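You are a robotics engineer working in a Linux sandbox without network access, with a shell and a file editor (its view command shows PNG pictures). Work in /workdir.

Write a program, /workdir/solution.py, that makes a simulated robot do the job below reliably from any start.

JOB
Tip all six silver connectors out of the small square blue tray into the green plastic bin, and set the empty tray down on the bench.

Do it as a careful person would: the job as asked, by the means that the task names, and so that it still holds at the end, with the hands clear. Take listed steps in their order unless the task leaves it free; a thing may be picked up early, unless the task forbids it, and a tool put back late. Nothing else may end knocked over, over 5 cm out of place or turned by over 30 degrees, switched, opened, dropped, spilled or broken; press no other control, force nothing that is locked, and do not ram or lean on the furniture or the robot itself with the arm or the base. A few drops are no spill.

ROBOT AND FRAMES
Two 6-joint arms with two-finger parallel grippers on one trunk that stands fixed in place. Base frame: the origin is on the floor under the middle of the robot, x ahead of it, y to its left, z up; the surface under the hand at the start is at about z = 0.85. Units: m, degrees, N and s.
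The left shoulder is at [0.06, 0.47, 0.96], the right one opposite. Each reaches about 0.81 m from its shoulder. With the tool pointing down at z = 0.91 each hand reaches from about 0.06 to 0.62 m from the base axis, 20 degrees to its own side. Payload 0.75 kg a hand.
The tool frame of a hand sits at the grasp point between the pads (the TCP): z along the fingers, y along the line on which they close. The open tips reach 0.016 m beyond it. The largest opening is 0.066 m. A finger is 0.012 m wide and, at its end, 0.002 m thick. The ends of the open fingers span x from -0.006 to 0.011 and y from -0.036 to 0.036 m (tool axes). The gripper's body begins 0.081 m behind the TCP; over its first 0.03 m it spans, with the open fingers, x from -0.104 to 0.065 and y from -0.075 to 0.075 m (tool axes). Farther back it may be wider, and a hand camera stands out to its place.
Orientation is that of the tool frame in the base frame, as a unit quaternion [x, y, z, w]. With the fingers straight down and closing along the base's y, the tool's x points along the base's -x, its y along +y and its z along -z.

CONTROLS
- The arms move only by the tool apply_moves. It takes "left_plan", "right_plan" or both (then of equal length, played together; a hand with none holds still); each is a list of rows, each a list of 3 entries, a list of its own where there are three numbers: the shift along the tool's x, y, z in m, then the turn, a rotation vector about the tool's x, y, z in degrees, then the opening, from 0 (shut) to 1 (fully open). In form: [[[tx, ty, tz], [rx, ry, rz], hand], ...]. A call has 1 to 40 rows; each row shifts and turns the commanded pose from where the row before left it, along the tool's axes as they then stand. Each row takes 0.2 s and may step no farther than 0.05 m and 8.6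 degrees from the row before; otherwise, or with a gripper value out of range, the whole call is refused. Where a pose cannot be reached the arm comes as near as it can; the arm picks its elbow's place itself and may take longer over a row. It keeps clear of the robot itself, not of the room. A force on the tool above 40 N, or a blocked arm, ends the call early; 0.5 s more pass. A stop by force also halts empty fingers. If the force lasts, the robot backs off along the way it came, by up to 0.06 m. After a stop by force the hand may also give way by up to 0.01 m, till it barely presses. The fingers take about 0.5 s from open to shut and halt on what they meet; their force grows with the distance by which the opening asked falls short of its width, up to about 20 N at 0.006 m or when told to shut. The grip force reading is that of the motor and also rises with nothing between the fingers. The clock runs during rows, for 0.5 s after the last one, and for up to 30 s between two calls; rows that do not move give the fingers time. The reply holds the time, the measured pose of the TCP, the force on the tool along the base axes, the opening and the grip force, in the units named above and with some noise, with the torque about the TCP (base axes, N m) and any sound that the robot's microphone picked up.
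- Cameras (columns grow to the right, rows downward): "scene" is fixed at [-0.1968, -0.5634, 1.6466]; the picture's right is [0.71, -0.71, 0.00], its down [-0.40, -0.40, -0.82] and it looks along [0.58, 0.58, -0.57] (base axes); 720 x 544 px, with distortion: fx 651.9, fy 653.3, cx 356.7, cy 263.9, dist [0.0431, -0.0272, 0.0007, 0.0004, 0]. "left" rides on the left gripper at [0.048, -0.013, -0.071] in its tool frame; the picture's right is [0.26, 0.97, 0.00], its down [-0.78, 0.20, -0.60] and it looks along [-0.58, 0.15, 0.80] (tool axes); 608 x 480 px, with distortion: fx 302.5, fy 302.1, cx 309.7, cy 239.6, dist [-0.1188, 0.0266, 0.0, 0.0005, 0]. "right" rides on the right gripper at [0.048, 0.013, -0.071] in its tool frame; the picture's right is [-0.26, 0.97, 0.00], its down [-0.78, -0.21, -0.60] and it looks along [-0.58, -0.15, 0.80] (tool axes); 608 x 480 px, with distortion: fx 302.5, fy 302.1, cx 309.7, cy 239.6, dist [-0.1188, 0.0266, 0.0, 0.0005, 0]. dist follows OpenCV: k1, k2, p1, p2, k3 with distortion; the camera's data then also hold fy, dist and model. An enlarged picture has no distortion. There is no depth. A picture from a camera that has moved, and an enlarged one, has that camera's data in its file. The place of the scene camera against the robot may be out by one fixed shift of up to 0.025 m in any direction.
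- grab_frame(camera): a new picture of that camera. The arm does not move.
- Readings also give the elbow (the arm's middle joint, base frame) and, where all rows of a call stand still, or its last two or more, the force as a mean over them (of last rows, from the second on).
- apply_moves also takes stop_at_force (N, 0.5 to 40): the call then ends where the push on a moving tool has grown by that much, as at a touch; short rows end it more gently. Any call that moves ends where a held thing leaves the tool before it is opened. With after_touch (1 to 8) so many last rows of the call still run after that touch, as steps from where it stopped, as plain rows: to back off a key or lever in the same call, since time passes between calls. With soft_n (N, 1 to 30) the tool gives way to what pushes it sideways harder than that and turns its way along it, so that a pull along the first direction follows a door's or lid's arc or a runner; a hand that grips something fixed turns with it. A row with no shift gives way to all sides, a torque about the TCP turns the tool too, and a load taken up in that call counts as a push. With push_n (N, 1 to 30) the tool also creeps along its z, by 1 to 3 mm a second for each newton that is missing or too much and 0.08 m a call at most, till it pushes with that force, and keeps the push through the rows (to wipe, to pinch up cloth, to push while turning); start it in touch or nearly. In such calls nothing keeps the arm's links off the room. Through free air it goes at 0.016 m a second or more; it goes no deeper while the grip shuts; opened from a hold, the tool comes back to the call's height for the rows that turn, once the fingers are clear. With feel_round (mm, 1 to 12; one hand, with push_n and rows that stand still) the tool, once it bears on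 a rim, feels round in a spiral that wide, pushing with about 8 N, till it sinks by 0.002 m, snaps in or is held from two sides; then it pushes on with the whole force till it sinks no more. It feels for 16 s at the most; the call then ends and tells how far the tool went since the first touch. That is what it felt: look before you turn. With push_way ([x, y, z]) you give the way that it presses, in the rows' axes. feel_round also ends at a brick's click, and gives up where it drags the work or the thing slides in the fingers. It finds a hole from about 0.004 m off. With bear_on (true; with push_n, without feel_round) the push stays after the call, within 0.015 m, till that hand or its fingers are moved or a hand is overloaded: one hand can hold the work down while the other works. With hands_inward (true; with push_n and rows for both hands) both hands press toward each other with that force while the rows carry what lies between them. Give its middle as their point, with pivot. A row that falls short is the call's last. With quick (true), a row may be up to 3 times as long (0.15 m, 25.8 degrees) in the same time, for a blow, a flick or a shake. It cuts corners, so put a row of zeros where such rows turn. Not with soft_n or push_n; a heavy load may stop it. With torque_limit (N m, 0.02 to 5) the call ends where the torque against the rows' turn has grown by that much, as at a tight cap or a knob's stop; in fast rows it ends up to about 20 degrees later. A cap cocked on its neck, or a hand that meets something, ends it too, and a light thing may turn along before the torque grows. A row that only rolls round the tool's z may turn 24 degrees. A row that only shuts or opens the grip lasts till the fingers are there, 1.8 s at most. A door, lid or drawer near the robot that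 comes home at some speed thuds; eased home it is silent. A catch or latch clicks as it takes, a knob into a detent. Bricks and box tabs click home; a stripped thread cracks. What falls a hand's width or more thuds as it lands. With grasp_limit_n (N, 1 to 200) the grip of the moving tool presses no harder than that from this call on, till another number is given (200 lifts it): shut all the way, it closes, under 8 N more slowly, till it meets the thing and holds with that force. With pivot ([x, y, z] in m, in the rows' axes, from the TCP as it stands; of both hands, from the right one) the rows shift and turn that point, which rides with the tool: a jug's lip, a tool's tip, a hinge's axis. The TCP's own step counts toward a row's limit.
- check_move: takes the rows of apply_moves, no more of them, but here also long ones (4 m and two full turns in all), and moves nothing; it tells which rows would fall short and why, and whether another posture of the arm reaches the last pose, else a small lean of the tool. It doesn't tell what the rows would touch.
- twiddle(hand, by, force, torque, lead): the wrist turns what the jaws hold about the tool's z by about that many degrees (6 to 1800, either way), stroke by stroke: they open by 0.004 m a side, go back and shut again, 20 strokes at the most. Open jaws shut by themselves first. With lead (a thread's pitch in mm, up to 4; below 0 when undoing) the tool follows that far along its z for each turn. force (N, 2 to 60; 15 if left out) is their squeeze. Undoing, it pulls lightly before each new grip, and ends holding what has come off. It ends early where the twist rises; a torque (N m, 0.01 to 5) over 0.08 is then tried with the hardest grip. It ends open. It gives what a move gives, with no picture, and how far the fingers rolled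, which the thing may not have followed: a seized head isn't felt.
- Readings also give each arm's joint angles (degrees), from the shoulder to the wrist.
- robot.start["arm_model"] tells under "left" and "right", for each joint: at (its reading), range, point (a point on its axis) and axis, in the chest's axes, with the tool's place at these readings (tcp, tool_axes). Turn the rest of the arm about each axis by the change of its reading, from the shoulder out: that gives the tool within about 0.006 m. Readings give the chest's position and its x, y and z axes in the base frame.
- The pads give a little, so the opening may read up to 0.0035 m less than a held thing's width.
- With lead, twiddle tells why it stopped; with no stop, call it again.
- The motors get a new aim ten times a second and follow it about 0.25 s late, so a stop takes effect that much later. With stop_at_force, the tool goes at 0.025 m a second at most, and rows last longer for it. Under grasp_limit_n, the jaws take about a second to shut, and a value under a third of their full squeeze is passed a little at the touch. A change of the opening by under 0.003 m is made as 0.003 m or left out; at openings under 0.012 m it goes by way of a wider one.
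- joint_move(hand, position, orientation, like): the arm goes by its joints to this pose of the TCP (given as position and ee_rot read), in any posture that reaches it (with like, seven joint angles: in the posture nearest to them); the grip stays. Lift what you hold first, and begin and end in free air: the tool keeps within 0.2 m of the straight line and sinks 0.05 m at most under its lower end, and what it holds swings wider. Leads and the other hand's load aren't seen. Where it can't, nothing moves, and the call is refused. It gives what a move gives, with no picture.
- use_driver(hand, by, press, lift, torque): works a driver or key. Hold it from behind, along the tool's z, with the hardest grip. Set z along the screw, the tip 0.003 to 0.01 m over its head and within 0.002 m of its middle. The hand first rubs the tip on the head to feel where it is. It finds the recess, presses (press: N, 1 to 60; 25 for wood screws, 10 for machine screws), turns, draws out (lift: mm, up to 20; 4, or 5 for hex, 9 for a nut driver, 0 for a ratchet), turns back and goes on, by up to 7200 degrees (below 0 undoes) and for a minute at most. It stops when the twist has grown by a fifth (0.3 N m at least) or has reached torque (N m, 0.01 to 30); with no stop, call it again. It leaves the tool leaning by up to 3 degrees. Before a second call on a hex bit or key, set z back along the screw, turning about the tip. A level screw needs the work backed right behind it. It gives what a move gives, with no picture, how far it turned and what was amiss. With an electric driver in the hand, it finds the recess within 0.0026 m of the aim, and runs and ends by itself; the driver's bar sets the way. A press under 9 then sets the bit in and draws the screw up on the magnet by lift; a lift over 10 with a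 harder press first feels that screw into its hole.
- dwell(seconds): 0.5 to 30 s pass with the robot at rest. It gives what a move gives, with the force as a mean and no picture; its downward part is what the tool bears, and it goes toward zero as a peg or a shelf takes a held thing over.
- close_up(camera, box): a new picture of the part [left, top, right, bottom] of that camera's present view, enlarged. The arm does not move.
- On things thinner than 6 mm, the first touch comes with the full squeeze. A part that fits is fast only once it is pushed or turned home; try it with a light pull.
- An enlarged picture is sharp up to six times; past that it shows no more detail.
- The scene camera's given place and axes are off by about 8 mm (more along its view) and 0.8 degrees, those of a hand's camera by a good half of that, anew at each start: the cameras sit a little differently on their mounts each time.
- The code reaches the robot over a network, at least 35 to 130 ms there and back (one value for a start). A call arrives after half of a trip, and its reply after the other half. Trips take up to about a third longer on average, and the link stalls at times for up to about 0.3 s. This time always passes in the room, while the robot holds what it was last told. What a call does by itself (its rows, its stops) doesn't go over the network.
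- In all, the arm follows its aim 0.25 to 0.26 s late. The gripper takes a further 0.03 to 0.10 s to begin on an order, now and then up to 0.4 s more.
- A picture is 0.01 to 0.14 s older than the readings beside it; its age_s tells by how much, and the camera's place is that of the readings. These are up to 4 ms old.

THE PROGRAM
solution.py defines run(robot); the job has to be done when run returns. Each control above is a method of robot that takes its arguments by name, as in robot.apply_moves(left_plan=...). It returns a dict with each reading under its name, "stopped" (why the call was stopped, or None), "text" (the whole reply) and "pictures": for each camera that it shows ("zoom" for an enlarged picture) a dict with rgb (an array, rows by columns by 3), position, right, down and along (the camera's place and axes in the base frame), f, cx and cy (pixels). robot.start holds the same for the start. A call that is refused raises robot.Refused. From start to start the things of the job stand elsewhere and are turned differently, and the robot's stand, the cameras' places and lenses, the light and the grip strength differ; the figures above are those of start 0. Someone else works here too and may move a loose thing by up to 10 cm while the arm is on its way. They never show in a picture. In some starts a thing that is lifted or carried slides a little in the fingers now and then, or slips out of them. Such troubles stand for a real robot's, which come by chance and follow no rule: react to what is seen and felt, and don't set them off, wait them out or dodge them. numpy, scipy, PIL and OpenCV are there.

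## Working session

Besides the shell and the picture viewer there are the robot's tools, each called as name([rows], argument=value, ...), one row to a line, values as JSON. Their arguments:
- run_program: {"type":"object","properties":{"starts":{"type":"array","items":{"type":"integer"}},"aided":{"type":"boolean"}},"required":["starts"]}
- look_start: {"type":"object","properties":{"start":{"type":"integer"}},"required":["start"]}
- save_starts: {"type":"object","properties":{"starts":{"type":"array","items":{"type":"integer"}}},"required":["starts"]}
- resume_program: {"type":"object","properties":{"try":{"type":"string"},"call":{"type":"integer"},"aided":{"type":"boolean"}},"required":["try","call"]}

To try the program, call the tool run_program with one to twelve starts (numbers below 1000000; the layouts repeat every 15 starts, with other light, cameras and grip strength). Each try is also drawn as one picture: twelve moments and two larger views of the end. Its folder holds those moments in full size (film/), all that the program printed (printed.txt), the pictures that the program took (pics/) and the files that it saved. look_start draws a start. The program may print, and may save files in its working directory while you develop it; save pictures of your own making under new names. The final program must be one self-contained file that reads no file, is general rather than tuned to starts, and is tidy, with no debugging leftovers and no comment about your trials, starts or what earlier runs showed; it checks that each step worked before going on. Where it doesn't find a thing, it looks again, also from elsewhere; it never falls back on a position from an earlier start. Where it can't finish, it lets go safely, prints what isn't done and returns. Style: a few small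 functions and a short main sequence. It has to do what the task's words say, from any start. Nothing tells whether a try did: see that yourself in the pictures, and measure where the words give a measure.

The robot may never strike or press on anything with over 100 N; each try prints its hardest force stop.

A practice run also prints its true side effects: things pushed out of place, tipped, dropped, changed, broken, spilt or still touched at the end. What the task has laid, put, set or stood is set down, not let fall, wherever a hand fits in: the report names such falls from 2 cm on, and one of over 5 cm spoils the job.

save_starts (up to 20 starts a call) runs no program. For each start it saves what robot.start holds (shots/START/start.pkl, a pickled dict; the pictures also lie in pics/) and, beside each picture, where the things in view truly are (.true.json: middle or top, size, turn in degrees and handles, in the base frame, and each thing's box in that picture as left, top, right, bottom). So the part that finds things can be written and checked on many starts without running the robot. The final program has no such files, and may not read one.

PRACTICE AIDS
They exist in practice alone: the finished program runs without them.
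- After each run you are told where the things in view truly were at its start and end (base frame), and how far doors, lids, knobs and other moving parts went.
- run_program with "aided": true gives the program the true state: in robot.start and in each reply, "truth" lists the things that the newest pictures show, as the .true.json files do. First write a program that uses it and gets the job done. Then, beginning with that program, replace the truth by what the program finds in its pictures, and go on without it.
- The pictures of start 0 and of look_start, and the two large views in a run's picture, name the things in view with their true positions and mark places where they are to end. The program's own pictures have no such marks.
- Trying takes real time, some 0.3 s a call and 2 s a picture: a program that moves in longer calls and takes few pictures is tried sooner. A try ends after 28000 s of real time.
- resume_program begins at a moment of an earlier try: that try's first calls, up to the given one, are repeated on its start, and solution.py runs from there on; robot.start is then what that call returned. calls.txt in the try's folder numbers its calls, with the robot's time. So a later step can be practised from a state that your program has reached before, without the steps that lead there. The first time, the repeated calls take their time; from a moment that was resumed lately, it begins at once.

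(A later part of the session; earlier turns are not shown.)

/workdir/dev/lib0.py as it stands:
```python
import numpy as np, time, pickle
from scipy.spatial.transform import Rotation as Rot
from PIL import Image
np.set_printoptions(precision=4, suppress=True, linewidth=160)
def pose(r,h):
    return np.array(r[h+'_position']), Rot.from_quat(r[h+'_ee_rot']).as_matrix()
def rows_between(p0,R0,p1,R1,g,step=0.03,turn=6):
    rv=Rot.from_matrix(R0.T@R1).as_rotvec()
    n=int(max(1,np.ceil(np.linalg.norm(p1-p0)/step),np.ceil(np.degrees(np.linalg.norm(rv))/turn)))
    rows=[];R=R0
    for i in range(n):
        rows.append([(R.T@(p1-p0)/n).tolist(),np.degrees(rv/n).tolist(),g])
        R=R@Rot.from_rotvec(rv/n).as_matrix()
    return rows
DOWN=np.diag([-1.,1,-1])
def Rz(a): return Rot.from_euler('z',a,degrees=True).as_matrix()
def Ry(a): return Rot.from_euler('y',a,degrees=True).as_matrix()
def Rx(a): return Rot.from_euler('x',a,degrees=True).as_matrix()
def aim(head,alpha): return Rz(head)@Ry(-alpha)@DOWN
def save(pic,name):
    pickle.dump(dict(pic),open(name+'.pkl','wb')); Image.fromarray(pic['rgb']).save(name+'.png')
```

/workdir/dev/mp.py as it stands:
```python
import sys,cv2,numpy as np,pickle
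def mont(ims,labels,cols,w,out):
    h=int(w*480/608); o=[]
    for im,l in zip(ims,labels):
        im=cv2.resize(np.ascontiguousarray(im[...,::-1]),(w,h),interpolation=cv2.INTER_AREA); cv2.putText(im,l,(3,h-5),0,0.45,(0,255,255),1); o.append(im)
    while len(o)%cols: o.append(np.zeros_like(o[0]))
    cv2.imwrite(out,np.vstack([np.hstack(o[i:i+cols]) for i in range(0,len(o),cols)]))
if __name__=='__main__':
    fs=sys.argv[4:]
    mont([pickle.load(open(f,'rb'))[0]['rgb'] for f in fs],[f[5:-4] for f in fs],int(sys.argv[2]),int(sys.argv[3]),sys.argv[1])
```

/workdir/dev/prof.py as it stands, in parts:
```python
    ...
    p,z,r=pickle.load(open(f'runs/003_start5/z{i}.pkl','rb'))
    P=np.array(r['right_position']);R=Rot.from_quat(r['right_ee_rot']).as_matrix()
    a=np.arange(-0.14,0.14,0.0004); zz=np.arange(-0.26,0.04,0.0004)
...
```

View /workdir/dev/a.png

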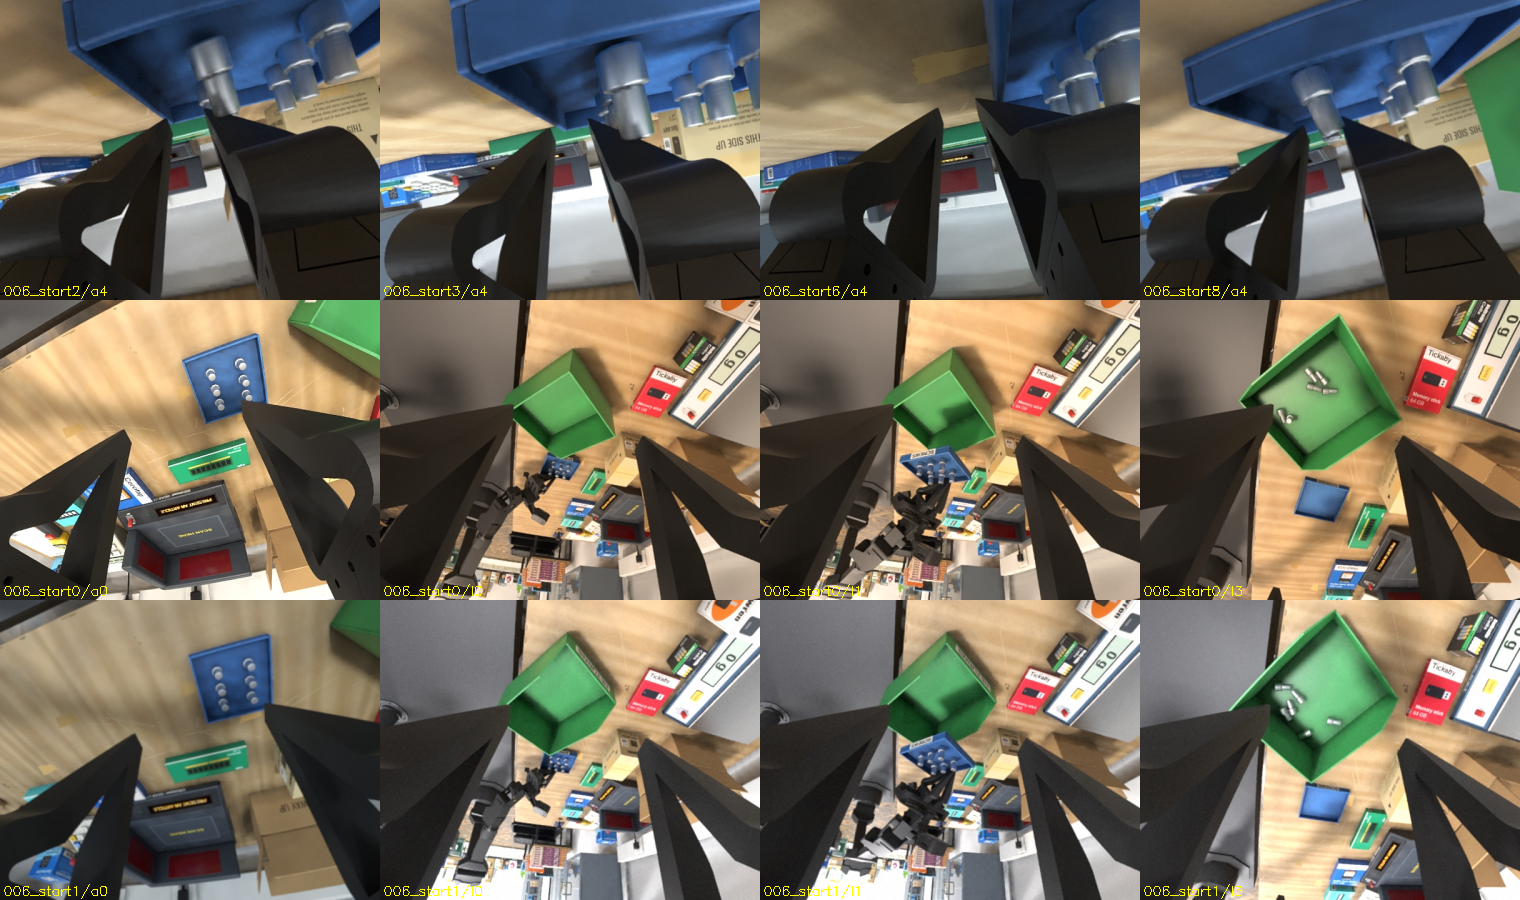

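```bash
cd /workdir; grep -E '^(over|pour|back|return)' runs/006_start1/log.txt | cut -c1-150; cat > dev/cams.py <<'EOF'
from lib0 import *
from mp import mont
ims=[]
for s in range(20):
    d=pickle.load(open(f'../shots/{s}/start.pkl','rb')); c=d['pictures']['right']; p,R=pose(d,'right')
    l=d['pictures']['left']
    print(s,((c['position']-p)@R).round(3),(c['along']@R).round(2),(c['right']@R).round(2),c['f'],c['cx'],c['cy'],c['dist'][:2],c['rgb'].shape[:2],l['f'],d['pictures']['scene']['f'])
    ims.append(c['rgb'])
mont(ims,[str(i) for i in range(20)],5,340,'a.png')
EOF
cd dev; python3 cams.py
```

```text
over 19.8 err [ 0. -2. 21.] None 0.0022 [([0.313, 0.174, 1.021], -134.0, 4, [3.0, 57.0, -9.0])] [([0.293, 0.222], 144.0)] []
pour(30, 38) 22.3 err [ 2.  3. -1.] None 0.0022 [([0.327, 0.19, 1.022], -114.0, 21, [5.0, 55.0, -8.0])] [([0.293, 0.222], 144.0)] []
pour(60, 33) 23.8 err [ 12. -25. -23.] None 0.0022 [([0.328, 0.193, 1.029], -108.0, 31, [6.0, 54.0, -8.0])] [([0.293, 0.222], 144.0)] []
pour(90, 22) 24.8 err [ 51. -50. -40.] None 0.0022 [([0.325, 0.194, 1.03], -106.0, 34, [7.0, 54.0, -7.0])] [([0.293, 0.222], 144.0)] []
pour(110, 10) 26.6 err [ 69. -41. -26.] None 0.0022 [([0.312, 0.201, 1.03], -98.0, 51, [7.0, 54.0, -8.0])] [([0.293, 0.222], 144.0)] []
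pour(116, 5) 30.4 err [  1.   5. -22.] None 0.0022 [([0.28, 0.228, 1.029], -92.0, 104, [6.0, 55.0, -8.0])] [([0.291, 0.222], 144.0)] [('heard', 'thud'
pour(122, 0) 31.8 err [-2. -0.  2.] None 0.0022 [([0.271, 0.224, 1.049], -95.0, 112, [7.0, 56.0, -8.0])] [([0.291, 0.222], 144.0)] []
pour(128, -5) 33.0 err [ 0. -4. 24.] None 0.0022 [([0.267, 0.221, 1.066], -98.0, 120, [6.0, 57.0, -8.0])] [([0.291, 0.222], 144.0)] []
pour(140, -10) 34.8 err [ 1. -1. -2.] None 0.0022 [([0.259, 0.227, 1.067], -104.0, 131, [7.0, 57.0, -7.0])] [([0.291, 0.222], 144.0)] []
back 37.6 err [-69. 100.  98.] None 0.0022 [([0.291, 0.224, 1.056], -89.0, 88, [7.0, 52.0, -9.0])] [([0.291, 0.222], 144.0)] []
return 42.7 err [  1.   2. -11.] None 0.0022 [([0.351, -0.044, 0.998], 180.0, 1, [-0.0, 54.0, -14.0])] [([0.291, 0.221], 144.0)] []
0 [ 0.047  0.013 -0.071] [-0.57 -0.15  0.8 ] [-0.26  0.97 -0.  ] 302.5 309.7 239.6 [-0.1188  0.0266] (480, 608) 302.5 651.9
1 [ 0.049  0.013 -0.071] [-0.58 -0.15  0.8 ] [-0.26  0.97 -0.  ] 302.5 309.7 239.6 [-0.1188  0.0266] (480, 608) 302.5 691.8
2 [ 0.048  0.013 -0.071] [-0.58 -0.15  0.8 ] [-0.25  0.97  0.  ] 302.5 309.7 239.6 [-0.1188  0.0266] (480, 608) 302.5 736.7
3 [ 0.049  0.013 -0.071] [-0.58 -0.15  0.8 ] [-0.25  0.97  0.  ] 302.5 309.7 239.6 [-0.1188  0.0266] (480, 608) 302.5 737.4
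4 [ 0.047  0.013 -0.071] [-0.58 -0.15  0.8 ] [-0.26  0.97  0.  ] 302.5 309.7 239.6 [-0.1188  0.0266] (480, 608) 302.5 596.4
5 [ 0.048  0.012 -0.071] [-0.58 -0.15  0.8 ] [-0.26  0.97 -0.  ] 302.5 309.7 239.6 [-0.1188  0.0266] (480, 608) 302.5 718.8
6 [ 0.048  0.013 -0.07 ] [-0.58 -0.15  0.8 ] [-0.25  0.97 -0.  ] 302.5 309.7 239.6 [-0.1188  0.0266] (480, 608) 302.5 635.3
7 [ 0.048  0.012 -0.071] [-0.58 -0.15  0.8 ] [-0.26  0.97 -0.  ] 302.5 309.7 239.6 [-0.1188  0.0266] (480, 608) 302.5 684.0
8 [ 0.049  0.013 -0.07 ] [-0.58 -0.15  0.8 ] [-0.26  0.97 -0.  ] 302.5 309.7 239.6 [-0.1188  0.0266] (480, 608) 302.5 574.0
9 [ 0.049  0.013 -0.071] [-0.58 -0.15  0.8 ] [-0.26  0.97 -0.  ] 302.5 309.7 239.6 [-0.1188  0.0266] (480, 608) 302.5 737.4
10 [ 0.049  0.013 -0.071] [-0.58 -0.15  0.8 ] [-0.26  0.97 -0.  ] 302.5 309.7 239.6 [-0.1188  0.0266] (480, 608) 302.5 550.7
11 [ 0.048  0.013 -0.071] [-0.58 -0.15  0.8 ] [-0.26  0.97 -0.  ] 302.5 309.7 239.6 [-0.1188  0.0266] (480, 608) 302.5 701.6
12 [ 0.048  0.013 -0.071] [-0.58 -0.15  0.8 ] [-0.26  0.97 -0.  ] 302.5 309.7 239.6 [-0.1188  0.0266] (480, 608) 302.5 509.0
13 [ 0.048  0.012 -0.071] [-0.58 -0.15  0.8 ] [-0.26  0.97 -0.  ] 302.5 309.7 239.6 [-0.1188  0.0266] (480, 608) 302.5 737.4
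14 [ 0.048  0.013 -0.071] [-0.58 -0.15  0.8 ] [-0.26  0.97 -0.  ] 302.5 309.7 239.6 [-0.1188  0.0266] (480, 608) 302.5 568.4
15 [ 0.047  0.012 -0.071] [-0.58 -0.15  0.8 ] [-0.26  0.97  0.  ] 302.5 309.7 239.6 [-0.1188  0.0266] (480, 608) 302.5 536.2
16 [ 0.049  0.012 -0.071] [-0.58 -0.15  0.8 ] [-0.26  0.97  0.  ] 302.5 309.7 239.6 [-0.1188  0.0266] (480, 608) 302.5 729.1
17 [ 0.049  0.013 -0.071] [-0.58 -0.15  0.8 ] [-0.26  0.97 -0.  ] 302.5 309.7 239.6 [-0.1188  0.0266] (480, 608) 302.5 682.7
18 [ 0.048  0.013 -0.071] [-0.58 -0.15  0.8 ] [-0.25  0.97  0.  ] 302.5 309.7 239.6 [-0.1188  0.0266] (480, 608) 302.5 655.2
19 [ 0.048  0.013 -0.071] [-0.58 -0.15  0.8 ] [-0.26  0.97  0.  ] 302.5 309.7 239.6 [-0.1188  0.0266] (480, 608) 302.5 555.6
```

View /workdir/dev/a.png

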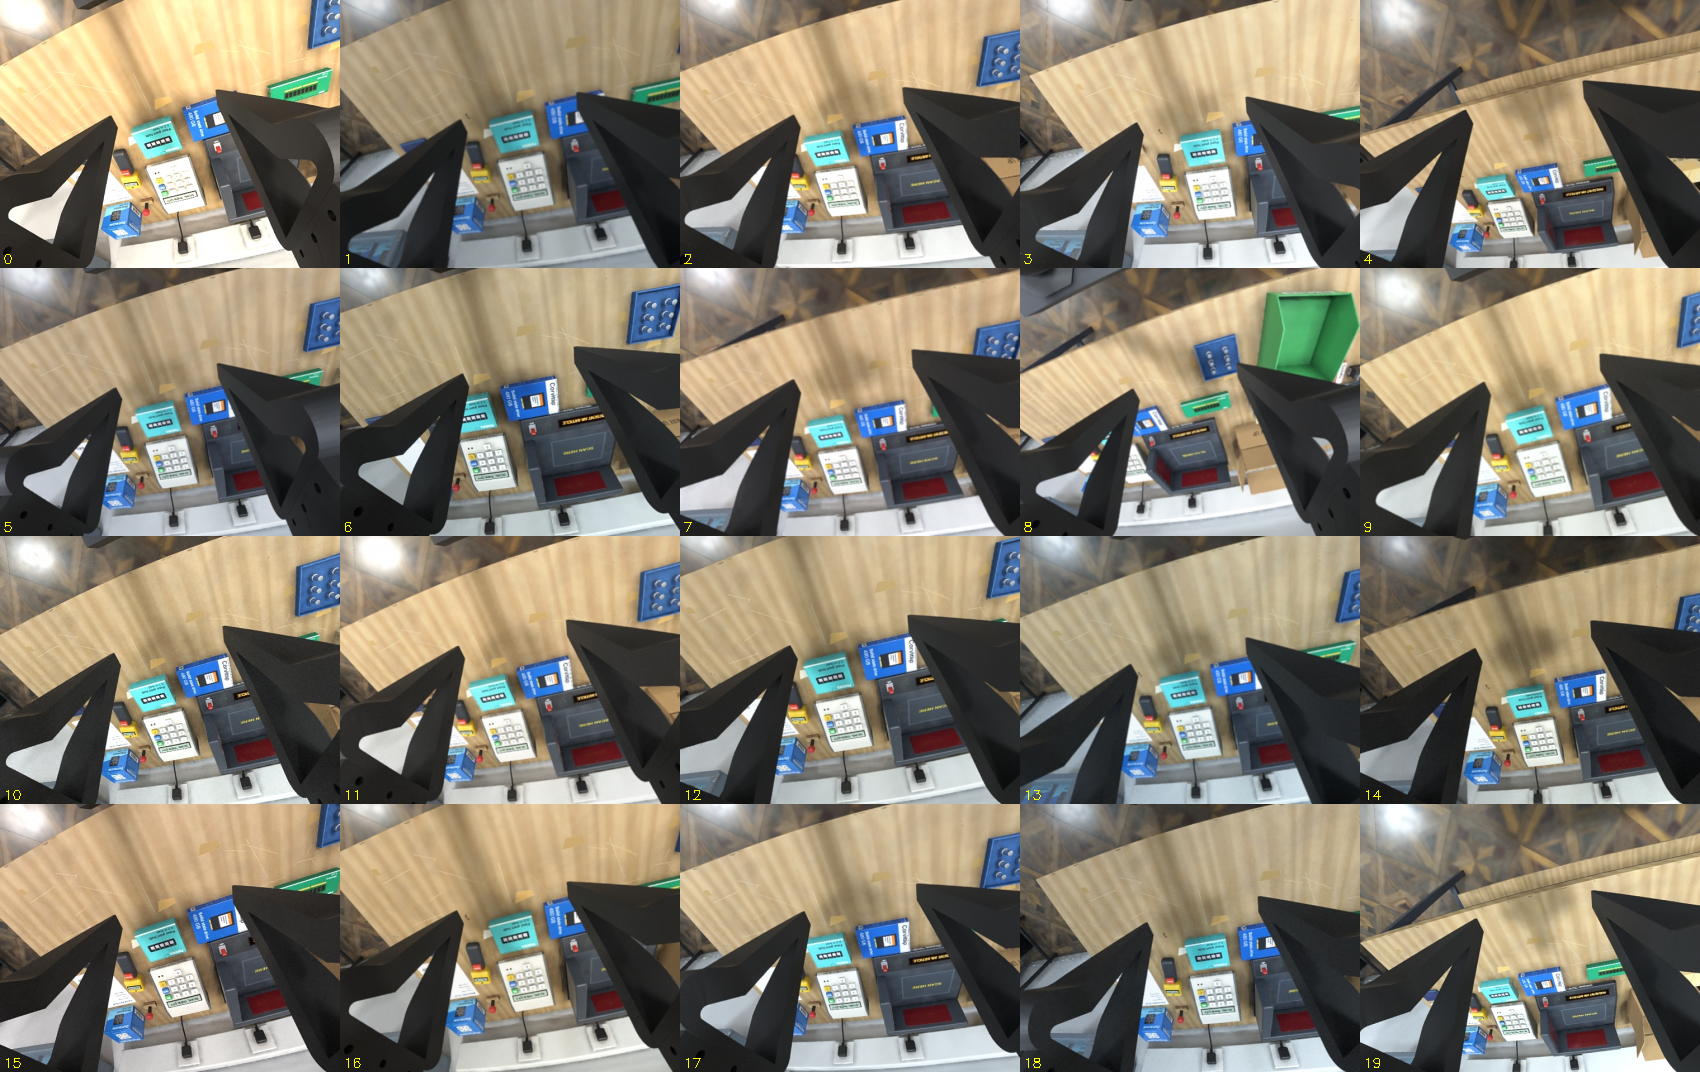

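```bash
cd /workdir; for s in 0 7 9 10 11 12; do grep -A1 -E '^pour\((30|60|90|110)' runs/006_start$s/log.txt | grep -v pour| awk '{n=0; for(i=1;i<=NF;i++){gsub(/[][,]/,"",$i); if($i>0.9)n++}; printf "%d/%d ", n,NF}'; grep -E '^pour\((90|110|116)' runs/006_start$s/log.txt | sed -E 's/.*None [0-9.]+ \[\(\[[^]]*\], [-0-9.]+, ([0-9]+).*/\1/' | tr '\n' ' '; echo; done
cat > dev/fing.py <<'EOF'
from lib0 import *
from mp import mont
import cv2,glob
def rays(c,px):
    K=np.array([[c['f'],0,c['cx']],[0,c.get('fy',c['f']),c['cy']],[0,0,1]])
    n=cv2.undistortPoints(np.asarray(px,float).reshape(-1,1,2),K,np.array(c.get('dist',np.zeros(5)),float)).reshape(-1,2)
    d=n[:,:1]*c['right']+n[:,1:]*c['down']+c['along']
    return d/np.linalg.norm(d,axis=1,keepdims=True)
ims=[];labs=[];A=[]
for s in [0,1,2,3,4,6,7,8,9,10,11,12]:
    d=pickle.load(open(f'../shots/{s}/start.pkl','rb'))
    c,z,r=pickle.load(open(f'../runs/006_start{s}/a0.pkl','rb'))
    c1=pickle.load(open(f'../runs/006_start{s}/c1.pkl','rb'))[0]
    p,R=pose(r,'right')
    v=np.maximum.reduce([x['rgb'].max(2) for x in (c,c1,d['pictures']['right'])])
    v=cv2.GaussianBlur(v,(0,0),1)
    m=(v<85).astype('u1'); m=cv2.morphologyEx(m,cv2.MORPH_OPEN,np.ones((3,3)))
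    n,lab=cv2.connectedComponents(m)
    out=[];N=[]
    im=np.dstack([v]*3).copy()
    for side,seed in((-1,(300,120)),(1,(260,500))):
        ids=lab[200:330,60:200] if side<0 else lab[180:300,420:560]
        k=np.bincount(ids[ids>0]).argmax(); ys,xs=np.nonzero(lab==k)
        keep=ys<260; ys,xs=ys[keep],xs[keep]
        i=np.argmax(-ys-side*xs*(0.3 if side<0 else 1.0)); out.append((xs[i],ys[i])); cv2.circle(im,out[-1],3,(255,0,0),1)
        e=[]
        for y in range(ys[i]+35,ys[i]+130,2):
            row=np.nonzero(lab[y]==k)[0]; row=row[(row<300) if side<0 else (row>300)]
            e.append((row.max() if side<0 else row.min(),y))
        for q in e: cv2.circle(im,q,1,(0,255,0),1)
        D=rays(c,e)@R; N.append(np.linalg.svd(D)[2][-1])
    vp=np.cross(*N); vp/=np.linalg.norm(vp)*np.sign(vp[2])
    D=rays(c,out)@R; tips=np.array([[0.011,-0.0335,0.016],[0.011,0.0335,0.016]])
    M=[np.eye(3)-np.outer(x,x) for x in D]; cam=np.linalg.solve(M[0]+M[1],M[0]@tips[0]+M[1]@tips[1])
    A.append(cam-(c['position']-p)@R)
    print(s,out,'vp',vp.round(3),'shift',(A[-1]*1000).round(1),'miss',np.linalg.norm(M[0]@(cam-tips[0])).round(4))
    ims.append(im);labs.append(str(s))
print(np.mean(A,0),np.std(A,0))
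mont(ims,labs,4,400,'a.png')
EOF
cd dev; python3 fing.py
```

```text
6/6 6/6 4/6 3/6 70 91 99 
6/6 6/6 6/6 6/6 80 95 103 
6/6 6/6 6/6 0/6 71 94 102 
6/6 6/6 6/6 3/6 73 94 102 
6/6 6/6 6/6 6/6 74 96 104 
6/6 6/6 5/6 0/6 74 96 104 
0 [(np.int64(198), np.int64(209)), (np.int64(390), np.int64(164))] vp [ 0.165 -0.045  0.985] shift [ 5.5  4.6 -3.7] miss 0.0003
1 [(np.int64(216), np.int64(215)), (np.int64(424), np.int64(166))] vp [ 0.165 -0.012  0.986] shift [ 5.2 -4.3  3.3] miss 0.0
2 [(np.int64(203), np.int64(207)), (np.int64(399), np.int64(158))] vp [ 0.161 -0.045  0.986] shift [ 2.9  2.5 -2.3] miss 0.0003
3 [(np.int64(209), np.int64(221)), (np.int64(405), np.int64(175))] vp [ 0.163 -0.032  0.986] shift [ 8.4  1.1 -0.3] miss 0.0001
4 [(np.int64(188), np.int64(198)), (np.int64(400), np.int64(146))] vp [ 0.191 -0.033  0.981] shift [-1.8  2.4  2.9] miss 0.0002
6 [(np.int64(219), np.int64(190)), (np.int64(419), np.int64(142))] vp [ 0.171 -0.015  0.985] shift [ 0.8 -4.5 -5.4] miss 0.0002
7 [(np.int64(203), np.int64(202)), (np.int64(416), np.int64(148))] vp [ 0.191 -0.029  0.981] shift [-0.3 -0.9  3.4] miss 0.0003
8 [(np.int64(202), np.int64(219)), (np.int64(390), np.int64(171))] vp [ 0.164 -0.048  0.985] shift [ 8.3  6.5 -4.1] miss 0.0006
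9 [(np.int64(221), np.int64(206)), (np.int64(431), np.int64(155))] vp [ 0.177 -0.011  0.984] shift [ 3.2 -6.2  2.1] miss 0.0001
10 [(np.int64(203), np.int64(211)), (np.int64(400), np.int64(162))] vp [ 0.165 -0.038  0.985] shift [ 3.7  2.  -1.3] miss 0.0002
11 [(np.int64(212), np.int64(199)), (np.int64(406), np.int64(152))] vp [ 0.177 -0.028  0.984] shift [ 4.  -1.7 -5.3] miss 0.0
12 [(np.int64(197), np.int64(198)), (np.int64(408), np.int64(143))] vp [ 0.179 -0.028  0.983] shift [-1.9 -0.8  1.9] miss 0.0004
[ 0.0032  0.0001 -0.0007] [0.0033 0.0037 0.0033]
```

View /workdir/dev/a.png

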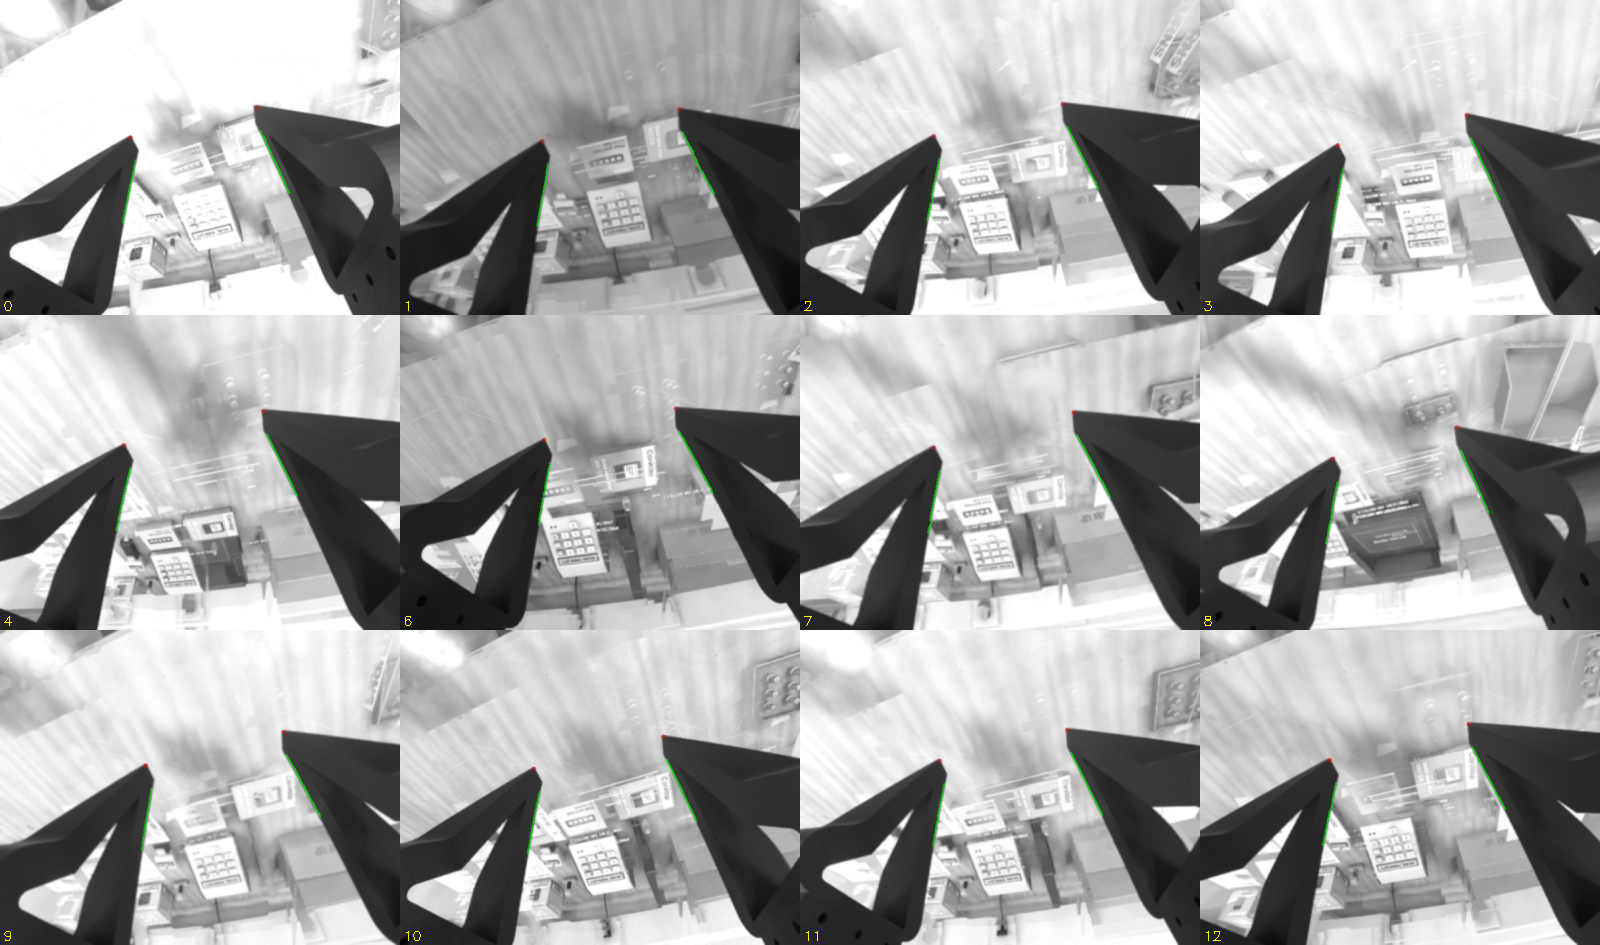

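```bash
cd /workdir; cat > dev/col.py <<'EOF'
from lib0 import *
from mp import mont
import cv2,json
def proj(c,P):
    W=np.asarray(P,float)-c['position']; X=np.stack([W@c['right'],W@c['down'],W@c['along']],1)
    K=np.array([[c['f'],0,c['cx']],[0,c.get('fy',c['f']),c['cy']],[0,0,1]])
    return cv2.projectPoints(X,np.zeros(3),np.zeros(3),K,np.array(c.get('dist',np.zeros(5)),float))[0].reshape(-1,2)
for s in range(20):
    d=pickle.load(open(f'../shots/{s}/start.pkl','rb')); c=d['pictures']['scene']
    T=json.load(open(f'../shots/{s}/pics/000_scene.true.json'))['things']
    hsv=cv2.cvtColor(c['rgb'],cv2.COLOR_RGB2HSV); line=f'{s:2d} '
    for n,lo,hi in(('screws tray',95,125),('solid state drive box',95,125),('returns bin',45,85),('memory box',45,90)):
        t=[x for x in T if x['name']==n and 'box' in x]
        if not t: line+=' '*36; continue
        l,tp,r,b=np.maximum(t[0]['box'],0); h=hsv[tp:b,l:r].reshape(-1,3); h=h[(h[:,0]>lo)&(h[:,0]<hi)&(h[:,1]>60)]
        if len(h)<20: line+=' '*36; continue
        q=np.percentile(h,[5,50,95],axis=0).astype(int); line+='| %3d-%3d S%3d/%3d/%3d V%3d/%3d/%3d '%(q[0,0],q[2,0],*q[:,1],*q[:,2])
    print(line)
ims=[]
for s in (1,3,6):
    c=pickle.load(open(f'../shots/{s}/start.pkl','rb'))['pictures']['scene']
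    t=[x for x in json.load(open(f'../shots/{s}/pics/000_scene.true.json'))['things'] if x['name']=='returns bin'][0]
    prof=[(-.1,0),(.1,0),(.1,.11),(-.05,.11),(-.1,.055)]
    V=np.array([[x,y,z] for x in(-.085,.085) for y,z in prof])@Rz(t['yaw']).T+[*t['centre'][:2],0.85]
    uv=proj(c,V); l,tp,r,b=t['box']; uv+=np.array([l+r,tp+b])/2-(uv.min(0)+uv.max(0))/2
    o=np.array([(l+r)//2-114,(tp+b)//2-90]); im=cv2.resize(c['rgb'][o[1]:o[1]+180,o[0]:o[0]+228],None,fx=3,fy=3,interpolation=cv2.INTER_CUBIC)
    for q in (uv-o+.5)*3: cv2.circle(im,tuple(q.astype(int)),3,(255,0,0),-1)
    ims.append(im)
mont(ims,['']*3,3,520,'a.png')
EOF
cd dev; python3 col.py
```

```text
 0 | 107-110 S 76/128/157 V 78/127/158 | 106-110 S 76/181/206 V 99/188/222 |  53- 61 S116/131/147 V 73/131/168                                     
 1 | 107-110 S 83/138/187 V 65/161/204                                     |  59- 69 S104/125/184 V 61/105/162                                     
 2 | 108-110 S 86/136/184 V 79/159/207 | 106-112 S 84/152/178 V 78/215/255 |  58- 69 S106/117/183 V 54/107/195                                     
 3 | 107-109 S 80/156/186 V 85/141/174 | 107-111 S 78/163/196 V 95/208/243 |  58- 68 S107/140/166 V 79/134/172                                     
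 4 | 109-111 S 83/126/195 V 63/172/207                                     |  55- 74 S 63/ 93/183 V 37/118/211                                     
 5 | 108-110 S 89/143/176 V 91/166/193                                     |  61- 69 S 99/139/174 V 51/126/174                                     
 6 | 107-109 S 86/131/190 V 69/176/203                                     |  57- 70 S102/141/184 V 58/ 96/176                                     
 7 | 106-107 S 84/138/166 V 79/136/159                                     |  54- 65 S114/135/182 V 61/104/149                                     
 8 | 107-109 S 82/131/170 V 92/146/194                                     |  50- 70 S105/133/182 V 76/151/206                                     
 9 | 107-111 S 80/111/159 V 79/173/199 | 110-118 S 66/114/132 V 80/111/125 |  51- 65 S 61/118/171 V 43/ 99/217                                     
10 | 106-108 S 78/103/167 V 46/156/176 | 106-109 S 75/154/169 V126/207/238 |  48- 66 S 91/113/186 V 33/113/159                                     
11 | 107-110 S 80/119/155 V 81/164/208 | 106-112 S 77/136/159 V 91/229/252 |  53- 65 S112/123/159 V 55/120/195                                     
12 | 107-109 S 76/110/149 V 63/174/193 | 107-111 S 77/167/177 V100/224/244 |  54- 71 S 82/115/190 V 40/ 98/191                                     
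13 | 107-109 S 85/155/206 V 83/188/226 | 103-110 S 79/164/189 V 93/234/255 |  64- 73 S 96/132/179 V 57/140/218                                     
14 | 107-110 S 77/109/159 V 53/168/188 | 107-112 S 83/168/185 V105/237/255 |  54- 70 S 63/ 99/193 V 37/ 99/210                                     
15 | 108-109 S 81/120/180 V 55/185/209 | 108-110 S 85/153/171 V186/254/255 |  59- 72 S100/121/183 V 57/ 95/178                                     
16 | 107-109 S 82/148/181 V 76/160/197 | 106-111 S 76/155/203 V 92/229/255 |  61- 66 S103/141/159 V 69/144/208                                     
17 | 107-109 S 82/156/194 V 79/163/193 | 106-111 S 73/161/207 V 83/206/249 |  58- 71 S 94/132/184 V 66/140/176                                     
18 | 107-109 S 85/153/196 V 89/161/198 | 105-111 S 72/169/202 V 91/228/255 |  66- 71 S104/135/184 V 52/147/195                                     
19 | 107-110 S 82/152/167 V110/155/176                                     |  50- 66 S108/135/157 V 94/131/171                                     
```

View /workdir/dev/a.png

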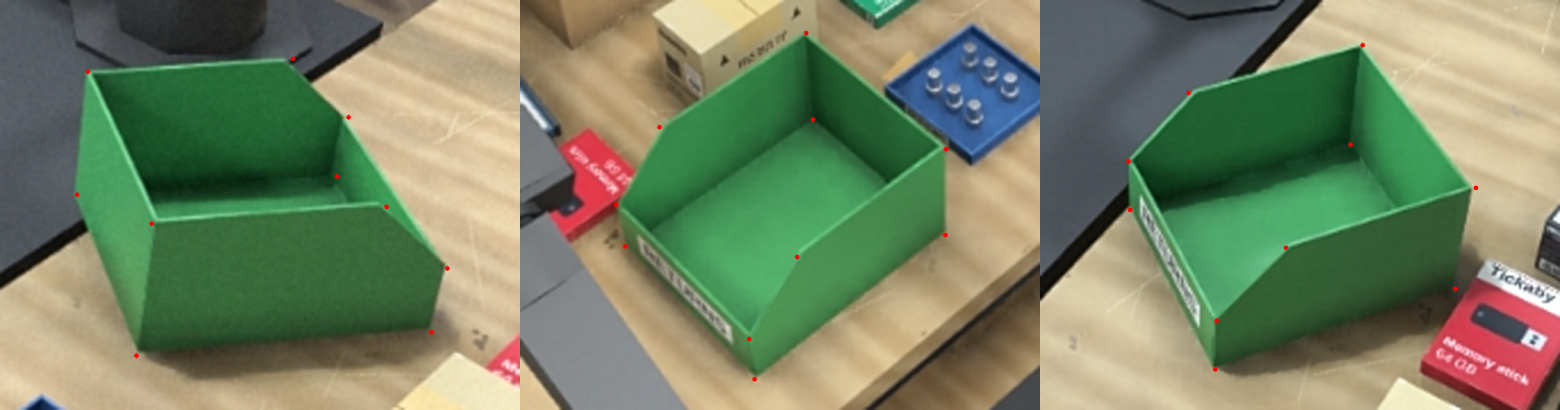

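```bash
cd /workdir; cat > dev/p_vision.py <<'EOF'
from collections import namedtuple
from itertools import combinations, product

import cv2
import numpy as np
from scipy.optimize import least_squares
from scipy.spatial.transform import Rotation

BENCH = 0.85
HALF, WALL, FLOOR, RIM = 0.055, 0.0035, 0.003, 0.016   # tray: half side, wall, floor, height
BIN_HALF, BIN_RIM = np.array([0.085, 0.10]), 0.11      # the bin's low front faces its -y

# A thing has its origin in the middle of its underside. hues: OpenCV hue; yaws: first guesses.
Thing = namedtuple("Thing", "name corners hues yaws")
TRAY = Thing("tray", np.array(list(product((-HALF, HALF), (-HALF, HALF), (0, RIM)))),
             (98, 120), range(0, 90, 30))
BIN = Thing("bin", np.array([(x, y, z) for x in (-0.085, 0.085) for y, z in
                             ((-0.1, 0), (0.1, 0), (0.1, BIN_RIM), (-0.05, BIN_RIM), (-0.1, 0.055))]),
            (42, 80), range(0, 360, 45))


# ---------------------------------------------------------------- poses (4 x 4 matrices)

def pose(place=(0, 0, 0), rotation=np.eye(3)):
    T = np.eye(4)
    T[:3, :3], T[:3, 3] = rotation, place
    return T


def turn(axes, *degrees):
    return Rotation.from_euler(axes, np.squeeze(degrees), degrees=True).as_matrix()


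def apply(T, points):
    return np.asarray(points, float) @ T[:3, :3].T + T[:3, 3]


def shifted(T, by):
    return pose(by) @ T


def yaw_of(T):
    return np.degrees(np.arctan2(T[1, 0], T[0, 0]))


def gap(A, B):
    """Distance (m) and angle (degrees) between two poses."""
    angle = Rotation.from_matrix(A[:3, :3].T @ B[:3, :3]).magnitude()
    return np.linalg.norm(A[:3, 3] - B[:3, 3]), np.degrees(angle)


# ---------------------------------------------------------------- seeing

class View:
    """One picture, with the ray of each pixel in the base frame."""

    def __init__(self, picture, shift=(0, 0, 0)):
        self.rgb, self.f = picture["rgb"], picture["f"]
        self.eye = np.asarray(picture["position"]) + shift
        self.hsv = cv2.cvtColor(cv2.GaussianBlur(self.rgb, (0, 0), 0.7), cv2.COLOR_RGB2HSV).astype(int)
        lens = np.array([[self.f, 0, picture["cx"]], [0, picture.get("fy", self.f), picture["cy"]], [0, 0, 1]])
        pixels = np.indices(self.rgb.shape[:2], float)[::-1].reshape(2, -1).T.copy()
        flat = cv2.undistortPoints(pixels[:, None], lens, np.array(picture.get("dist", [0] * 5), float))
        rays = flat[:, 0] @ np.array([picture["right"], picture["down"]]) + picture["along"]
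        self.rays = (rays / np.linalg.norm(rays, axis=1, keepdims=True)).reshape(self.rgb.shape)

    def coloured(self, thing):
        hue, saturation, value = np.moveaxis(self.hsv, 2, 0)
        return ((hue >= thing.hues[0]) & (hue <= thing.hues[1])
                & (saturation >= 65) & (saturation * value >= 20 * 255))

    def on_level(self, rays, z):
        """Where rays meet the level plane at height z."""
        return self.eye + rays * (z - self.eye[2]) / np.minimum(rays[..., 2:], -1e-6)

    def outside(self, corners, rays):
        """How many pixels each ray passes outside the outline of a convex body (below 0: inside)."""
        sight = corners - self.eye
        first, second = np.triu_indices(len(sight), 1)
        planes = np.cross(sight[first], sight[second])
        planes = np.vstack([planes, -planes]) / np.linalg.norm(np.vstack([planes, planes]), axis=1, keepdims=True)
        planes = planes[(planes @ sight.T).max(axis=1) < 1e-9]
        return self.f * (rays @ planes.T).max(axis=-1, initial=-1)


def edge_rays(view, mask):
    """Up to 300 rays along the outer edge of a mask, without the picture's border."""
    grown = cv2.dilate(mask.astype(np.uint8), cv2.getStructuringElement(cv2.MORPH_CROSS, (3, 3)))
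    contours = cv2.findContours(grown, cv2.RETR_EXTERNAL, cv2.CHAIN_APPROX_NONE)[0]
    x, y = np.vstack([np.zeros((0, 1, 2), int), *contours])[:, 0].T
    keep = (x > 1) & (y > 1) & (x < mask.shape[1] - 2) & (y < mask.shape[0] - 2)
    return view.rays[y[keep], x[keep]][::1 + keep.sum() // 300]


def fit(view, thing, rays, guess, spread, scales):
    """The pose near guess whose outline follows the edge rays. spread: doubt in x, y, z, tilt, yaw."""
    sigma = np.array([*spread[:3], *np.radians([spread[3], spread[3], spread[4]])])

    def moved(x):
        return pose(guess[:3, 3] + x[:3] * sigma[:3],
                    Rotation.from_rotvec(x[3:] * sigma[3:]).as_matrix() @ guess[:3, :3])

    def misfit(x, scale):
        miss = view.outside(apply(moved(x), thing.corners), rays) / scale
        return np.concatenate([0.5 * np.sign(miss) * np.sqrt(np.log1p(miss ** 2)), x])

    x = np.zeros(6)
    for scale in scales:
        x = least_squares(misfit, x, args=(scale,), method="lm", max_nfev=120, xtol=1e-3, ftol=1e-4).x
    return moved(x)


def agreement(view, thing, T, mask):
    """Share of the mask's edge that lies on the posed outline, and of the outline filled with colour."""
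    corners = apply(T, thing.corners)
    rays = edge_rays(view, mask)
    inside = view.outside(corners, view.rays[::2, ::2]) < 0
    if len(rays) < 20 or not inside.any():
        return 0.0, 0.0
    return np.mean(abs(view.outside(corners, rays)) < 2), mask[::2, ::2][inside].mean()


def patches(view, thing):
    """Each patch of the thing's colour that is within the arms' reach and about its size."""
    count, labels, stats, _ = cv2.connectedComponentsWithStats(view.coloured(thing).astype(np.uint8))
    size = np.ptp(thing.corners, axis=0)
    for label in np.flatnonzero(stats[1:, cv2.CC_STAT_AREA] > 150) + 1:
        mask = labels == label
        ray = view.rays[mask].mean(axis=0)
        middle = view.on_level(ray, BENCH + size[2] / 2)
        area = mask.sum() * (np.linalg.norm(middle - view.eye) / view.f) ** 2
        if 0.1 < middle[0] < 0.8 and abs(middle[1]) < 0.8 and 0.15 < area / (size[0] * size[1]) < 3:
            yield mask, np.array([*middle[:2], BENCH])


def candidates(view, thing, tilt):
    out = []
    for mask, place in patches(view, thing):
        rays = edge_rays(view, mask)
        px = view.f / np.linalg.norm(place - view.eye)
        rough = [fit(view, thing, rays[::4], pose(place, turn("z", yaw)), (0.1, 0.1, 0.002, 0.2, 90), (0.01 * px,))
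                 for yaw in thing.yaws]
        rough.sort(key=lambda T: np.minimum(abs(view.outside(apply(T, thing.corners), rays)), 0.006 * px).sum())
        fine = [fit(view, thing, rays, T, (0.05, 0.05, 0.02, tilt, 30), (3, 1)) for T in rough[:2]]
        T = max(fine, key=lambda T: agreement(view, thing, T, mask)[0])
        out.append((T, mask))
    return out
EOF
cat > dev/t1.py <<'EOF'
from p_vision import *
import pickle,json,time,sys
np.set_printoptions(precision=3,suppress=True,linewidth=170)
def hole(view,thing,T,mask):
    top=thing.corners[thing.corners[:,2]>0]
    ins=view.outside(apply(T,top),view.rays)<0
    d=cv2.distanceTransform((ins&~mask).astype('u1'),cv2.DIST_L2,3)
    return d.max()*np.linalg.norm(T[:3,3]-view.eye)/view.f
for s in range(20):
    d=pickle.load(open(f'../shots/{s}/start.pkl','rb')); t0=time.time(); v=View(d['pictures']['scene'])
    Tr={x['name']:x for x in json.load(open(f'../shots/{s}/pics/000_scene.true.json'))['things']}
    line=f'{s:2d}'
    for th,n,per in((TRAY,'screws tray',90),(BIN,'returns bin',360)):
        for T,m in candidates(v,th,1):
            e=T[:3,3]-[*Tr[n]['centre'][:2],.85]; ok=np.linalg.norm(e)<0.08
            a=agreement(v,th,T,m)
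            line+=(f' |{th.name} {(e*1000).round().astype(int)} {(yaw_of(T)-Tr[n]["yaw"]+per/2)%per-per/2:.0f}' if ok else ' (x')+' %.2f %.2f'%a+(' h%.0f'%(1000*hole(v,th,T,m)) if th is TRAY else '')
    print(line,' t%.1f'%(time.time()-t0))
EOF
cd dev; python3 t1.py
```

```text
 0 |tray [ 20   7 -17] 0 1.00 0.84 h6 (x 0.63 0.49 h35 |bin [ -2 -12  13] 0 1.00 0.92 (x 0.52 0.19  t0.4
 1 |tray [ -8  23 -10] -0 1.00 0.93 h5 |bin [ 2  4 11] 2 1.00 0.99  t0.2
 2 (x 0.99 0.77 h14 (x 0.58 0.23 h29 |tray [-7 14  3] -0 0.83 0.86 h4 |bin [-7 16 -2] -1 0.97 0.98  t0.3
 3 (x 0.48 0.67 h15 |tray [ 21 -14 -30] 1 1.00 0.91 h4 (x 0.51 0.20 |bin [2 5 0] 1 0.88 0.96 (x 0.66 0.70  t0.4
 4 |tray [ -3 -13 -29] 0 1.00 0.91 h5 |bin [ 8 -3 -5] 0 1.00 0.79 (x 0.36 0.22  t0.3
 5 |tray [-11  15  15] 0 1.00 0.92 h5 (x 0.27 0.11 |bin [-12  13  15] 1 1.00 0.93 (x 0.48 0.24  t0.4
 6 |tray [-17 -18 -21] 0 1.00 0.92 h6 (x 0.42 0.25 |bin [-14 -26  -9] 1 1.00 0.96  t0.3
 7 |tray [-27   1   1] -0 1.00 0.90 h6 (x 0.24 0.08 |bin [-29  -7  14] 0 1.00 0.98 (x 0.49 0.22  t0.4
 8 |tray [-25  19  -6] 0 1.00 0.91 h6 (x 0.26 0.11 |bin [-25  16   1] 1 0.88 0.96  t0.3
 9 |tray [-22  14 -29] -1 0.92 0.88 h6 |bin [-20  23 -18] -2 0.77 0.55 (x 0.50 0.18  t0.3
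10 |tray [-27  24 -18] -1 1.00 0.88 h6 (x 0.62 0.69 h25 (x 0.63 0.97 h2 |bin [-21  26  -7] -0 0.79 0.93 (x 0.38 0.62 (x 0.24 0.24  t0.6
11 (x 0.98 0.75 h16 |tray [ 18  -3 -33] 0 0.65 0.70 h10 |bin [ 18  28 -17] -1 0.99 0.98  t0.3
12 |tray [  4 -12  -6] 1 1.00 0.91 h6 (x 1.00 0.79 h24 |bin [  5 -10   3] -0 0.86 0.96 (x 0.55 0.62 (x 0.50 0.21  t0.4
13 (x 0.13 0.91 h11 (x 0.45 0.66 h13 |tray [ 3 -8 16] -1 0.86 0.90 h4 (x 0.29 0.13 h35 |bin [ 4 -5 18] -1 1.00 0.95  t0.4
14 |tray [ 13   4 -33] 0 1.00 0.88 h6 (x 0.61 0.80 h24 |bin [ 14  10 -19] -0 0.72 0.78 (x 0.52 0.19  t0.4
15 |tray [-17   0  -4] -0 1.00 0.91 h5 (x 1.00 0.95 h2 |bin [-10  -4   9] 0 1.00 0.98 (x 0.52 0.81  t0.4
16 (x 0.60 0.24 h31 (x 0.57 0.66 h13 |tray [  5 -11 -26] 0 0.86 0.88 h4 (x 0.46 0.19 (x 0.64 0.64  t0.5
17 (x 0.45 0.67 h14 (x 0.24 0.83 h12 |tray [-12  11  11] -0 0.86 0.91 h3 (x 0.29 0.13 h36 |bin [-11  14  12] -1 0.92 0.96  t0.4
18 (x 0.98 0.82 h13 (x 0.20 0.62 h14 |tray [ 10 -30  11] 0 0.72 0.77 h10 |bin [ 16 -51 -43] -5 0.52 0.94  t0.4
19 |tray [ -4 -22  12] -0 1.00 0.91 h6 (x 0.46 0.29 |bin [-11 -20  19] -0 1.00 0.98 (x 0.62 0.27  t0.4
```

```bash
cd /workdir; cat >> dev/p_vision.py <<'EOF'


TIP = np.array([0.009, 0.0, 0.016])     # the fingertips' corner on the camera's side, tool frame


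def camera_shift(views, tool):
    """How far a hand camera truly sits from its given place (tool axes), from the open fingertips.

    views: pictures from different poses, the last one taken at the tool pose given."""
    view = views[-1]
    dark = np.max([v.hsv[..., 2] for v in views], axis=0) < 80
    dark = cv2.morphologyEx(dark.astype(np.uint8), cv2.MORPH_OPEN, np.ones((3, 3), np.uint8))
    labels = cv2.connectedComponents(dark)[1]
    rays, eye = view.rays @ tool[:3, :3], (view.eye - tool[:3, 3]) @ tool[:3, :3]
    across, wanted = [], []
    for side in (-1, 1):
        tip = TIP + [0, side * 0.0335, 0]
        sight = (tip - eye) / np.linalg.norm(tip - eye)
        near = (rays @ sight > np.cos(0.25)) & (dark > 0)
        if not near.any():
            return None
        finger = rays[near & (labels == np.bincount(labels[near]).argmax())]
        outward = np.cross(sight, [0, -1, 0]) * 1.0 + [0, -side * 0.45, 0]
        ray = finger[np.argmax(finger @ outward)]
        across.append(np.eye(3) - np.outer(ray, ray))
        wanted.append(across[-1] @ (tip - eye))
    shift, miss = np.linalg.lstsq(np.vstack(across), np.concatenate(wanted), rcond=None)[:2]
    return shift if miss[0] < 0.0015 ** 2 and np.linalg.norm(shift) < 0.02 else None


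def near_outline(view, thing, T, pixels):
    return view.coloured(thing) & (view.outside(apply(T, thing.corners), view.rays) < pixels)
EOF
cat > dev/t2.py <<'EOF'
from p_vision import *
from mp import mont
import pickle,json,time,sys
np.set_printoptions(precision=3,suppress=True,linewidth=170)
def hole(view,thing,T,mask):
    top=thing.corners[thing.corners[:,2]>0]
    ins=view.outside(apply(T,top),view.rays)<0
    d=cv2.distanceTransform((ins&~mask).astype('u1'),cv2.DIST_L2,3)
    return d.max()*np.linalg.norm(T[:3,3]-view.eye)/view.f
def tool(r,h='right'): return pose(r[h+'_position'],Rotation.from_quat(r[h+'_ee_rot']).as_matrix())
def draw(v,th,T):
    o=v.outside(apply(T,th.corners),v.rays); im=v.rgb.copy(); im[abs(o)<0.8]=(255,0,0); return im
def eul(T): return Rotation.from_matrix(T[:3,:3]).as_euler('xyz',degrees=True).round(1)
if __name__=='__main__':
  ims=[];labs=[]
  for s in [0,1,2,3,4,6,7,8,9,10,11,12]:
    L=lambda n:pickle.load(open(f'../runs/006_start{s}/{n}.pkl','rb'))
    d=pickle.load(open(f'../shots/{s}/start.pkl','rb')); c,z,r=L('a0')
    sh=camera_shift([View(d['pictures']['right']),View(c)],tool(r))
    tr=[x for x in r['truth'] if x['name']=='screws tray'][0]; c0=np.array([*tr['centre'][:2],.85])
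    print(s,'shift',(sh*1000).round(1),'left',(camera_shift([View(d['pictures']['left']),View(L('l0')[0])],tool(L('l0')[2],'left'))*1000).round(1))
    line=''
    for n in ('a0','a1'):
        c,z,r=L(n); v=View(c,tool(r)[:3,:3]@sh)
        for T1,m in candidates(v,TRAY,4):
            e=T1[:3,3]-c0; ok=np.linalg.norm(e)<.08
            if ok: T=pose(T1[:3,3],T1[:3,:3]@turn('z',-90*round(yaw_of(T1)/90)))
            line+=(f' |{n} {(e*1000).round().astype(int)} {eul(T)}' if ok else ' (x')+' %.2f %.2f h%.0f'%(*agreement(v,TRAY,T1,m),1000*hole(v,TRAY,T1,m))
    print('  ',line); line=''
    for n in ('a2','a3','a4','a5'):
        c,z,r=L(n); v=View(c,tool(r)[:3,:3]@sh)
        if n=='a5': T=tool(r)@hold
        m=near_outline(v,TRAY,T,40)
        T=fit(v,TRAY,edge_rays(v,m),T,(.01,.01,.01,2,2),(15,5,1.5)); hold=np.linalg.inv(tool(r))@T
        m=near_outline(v,TRAY,T,10)
        tip=apply(np.linalg.inv(hold),TIP)
        line+=f' |{n} '+(f'{((T[:3,3]-c0)*1000).round().astype(int)}' if n<'a4' else f'tip{(tip*1000).round(1)}')+f' {eul(T)} %.2f %.2f'%agreement(v,TRAY,T,m)
        if s in(0,4,6,9): ims.append(draw(v,TRAY,T));labs.append(f'{s} {n}')
    print('  ',line)
  mont(ims,labs,4,400,'a.png')
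EOF
cd dev; python3 t2.py
```

```text
Traceback (most recent call last):
  File "/workdir/dev/t2.py", line 21, in <module>
    print(s,'shift',(sh*1000).round(1),'left',(camera_shift([View(d['pictures']['left']),View(L('l0')[0])],tool(L('l0')[2],'left'))*1000).round(1))
                     ~~^~~~~
TypeError: unsupported operand type(s) for *: 'NoneType' and 'int'
```

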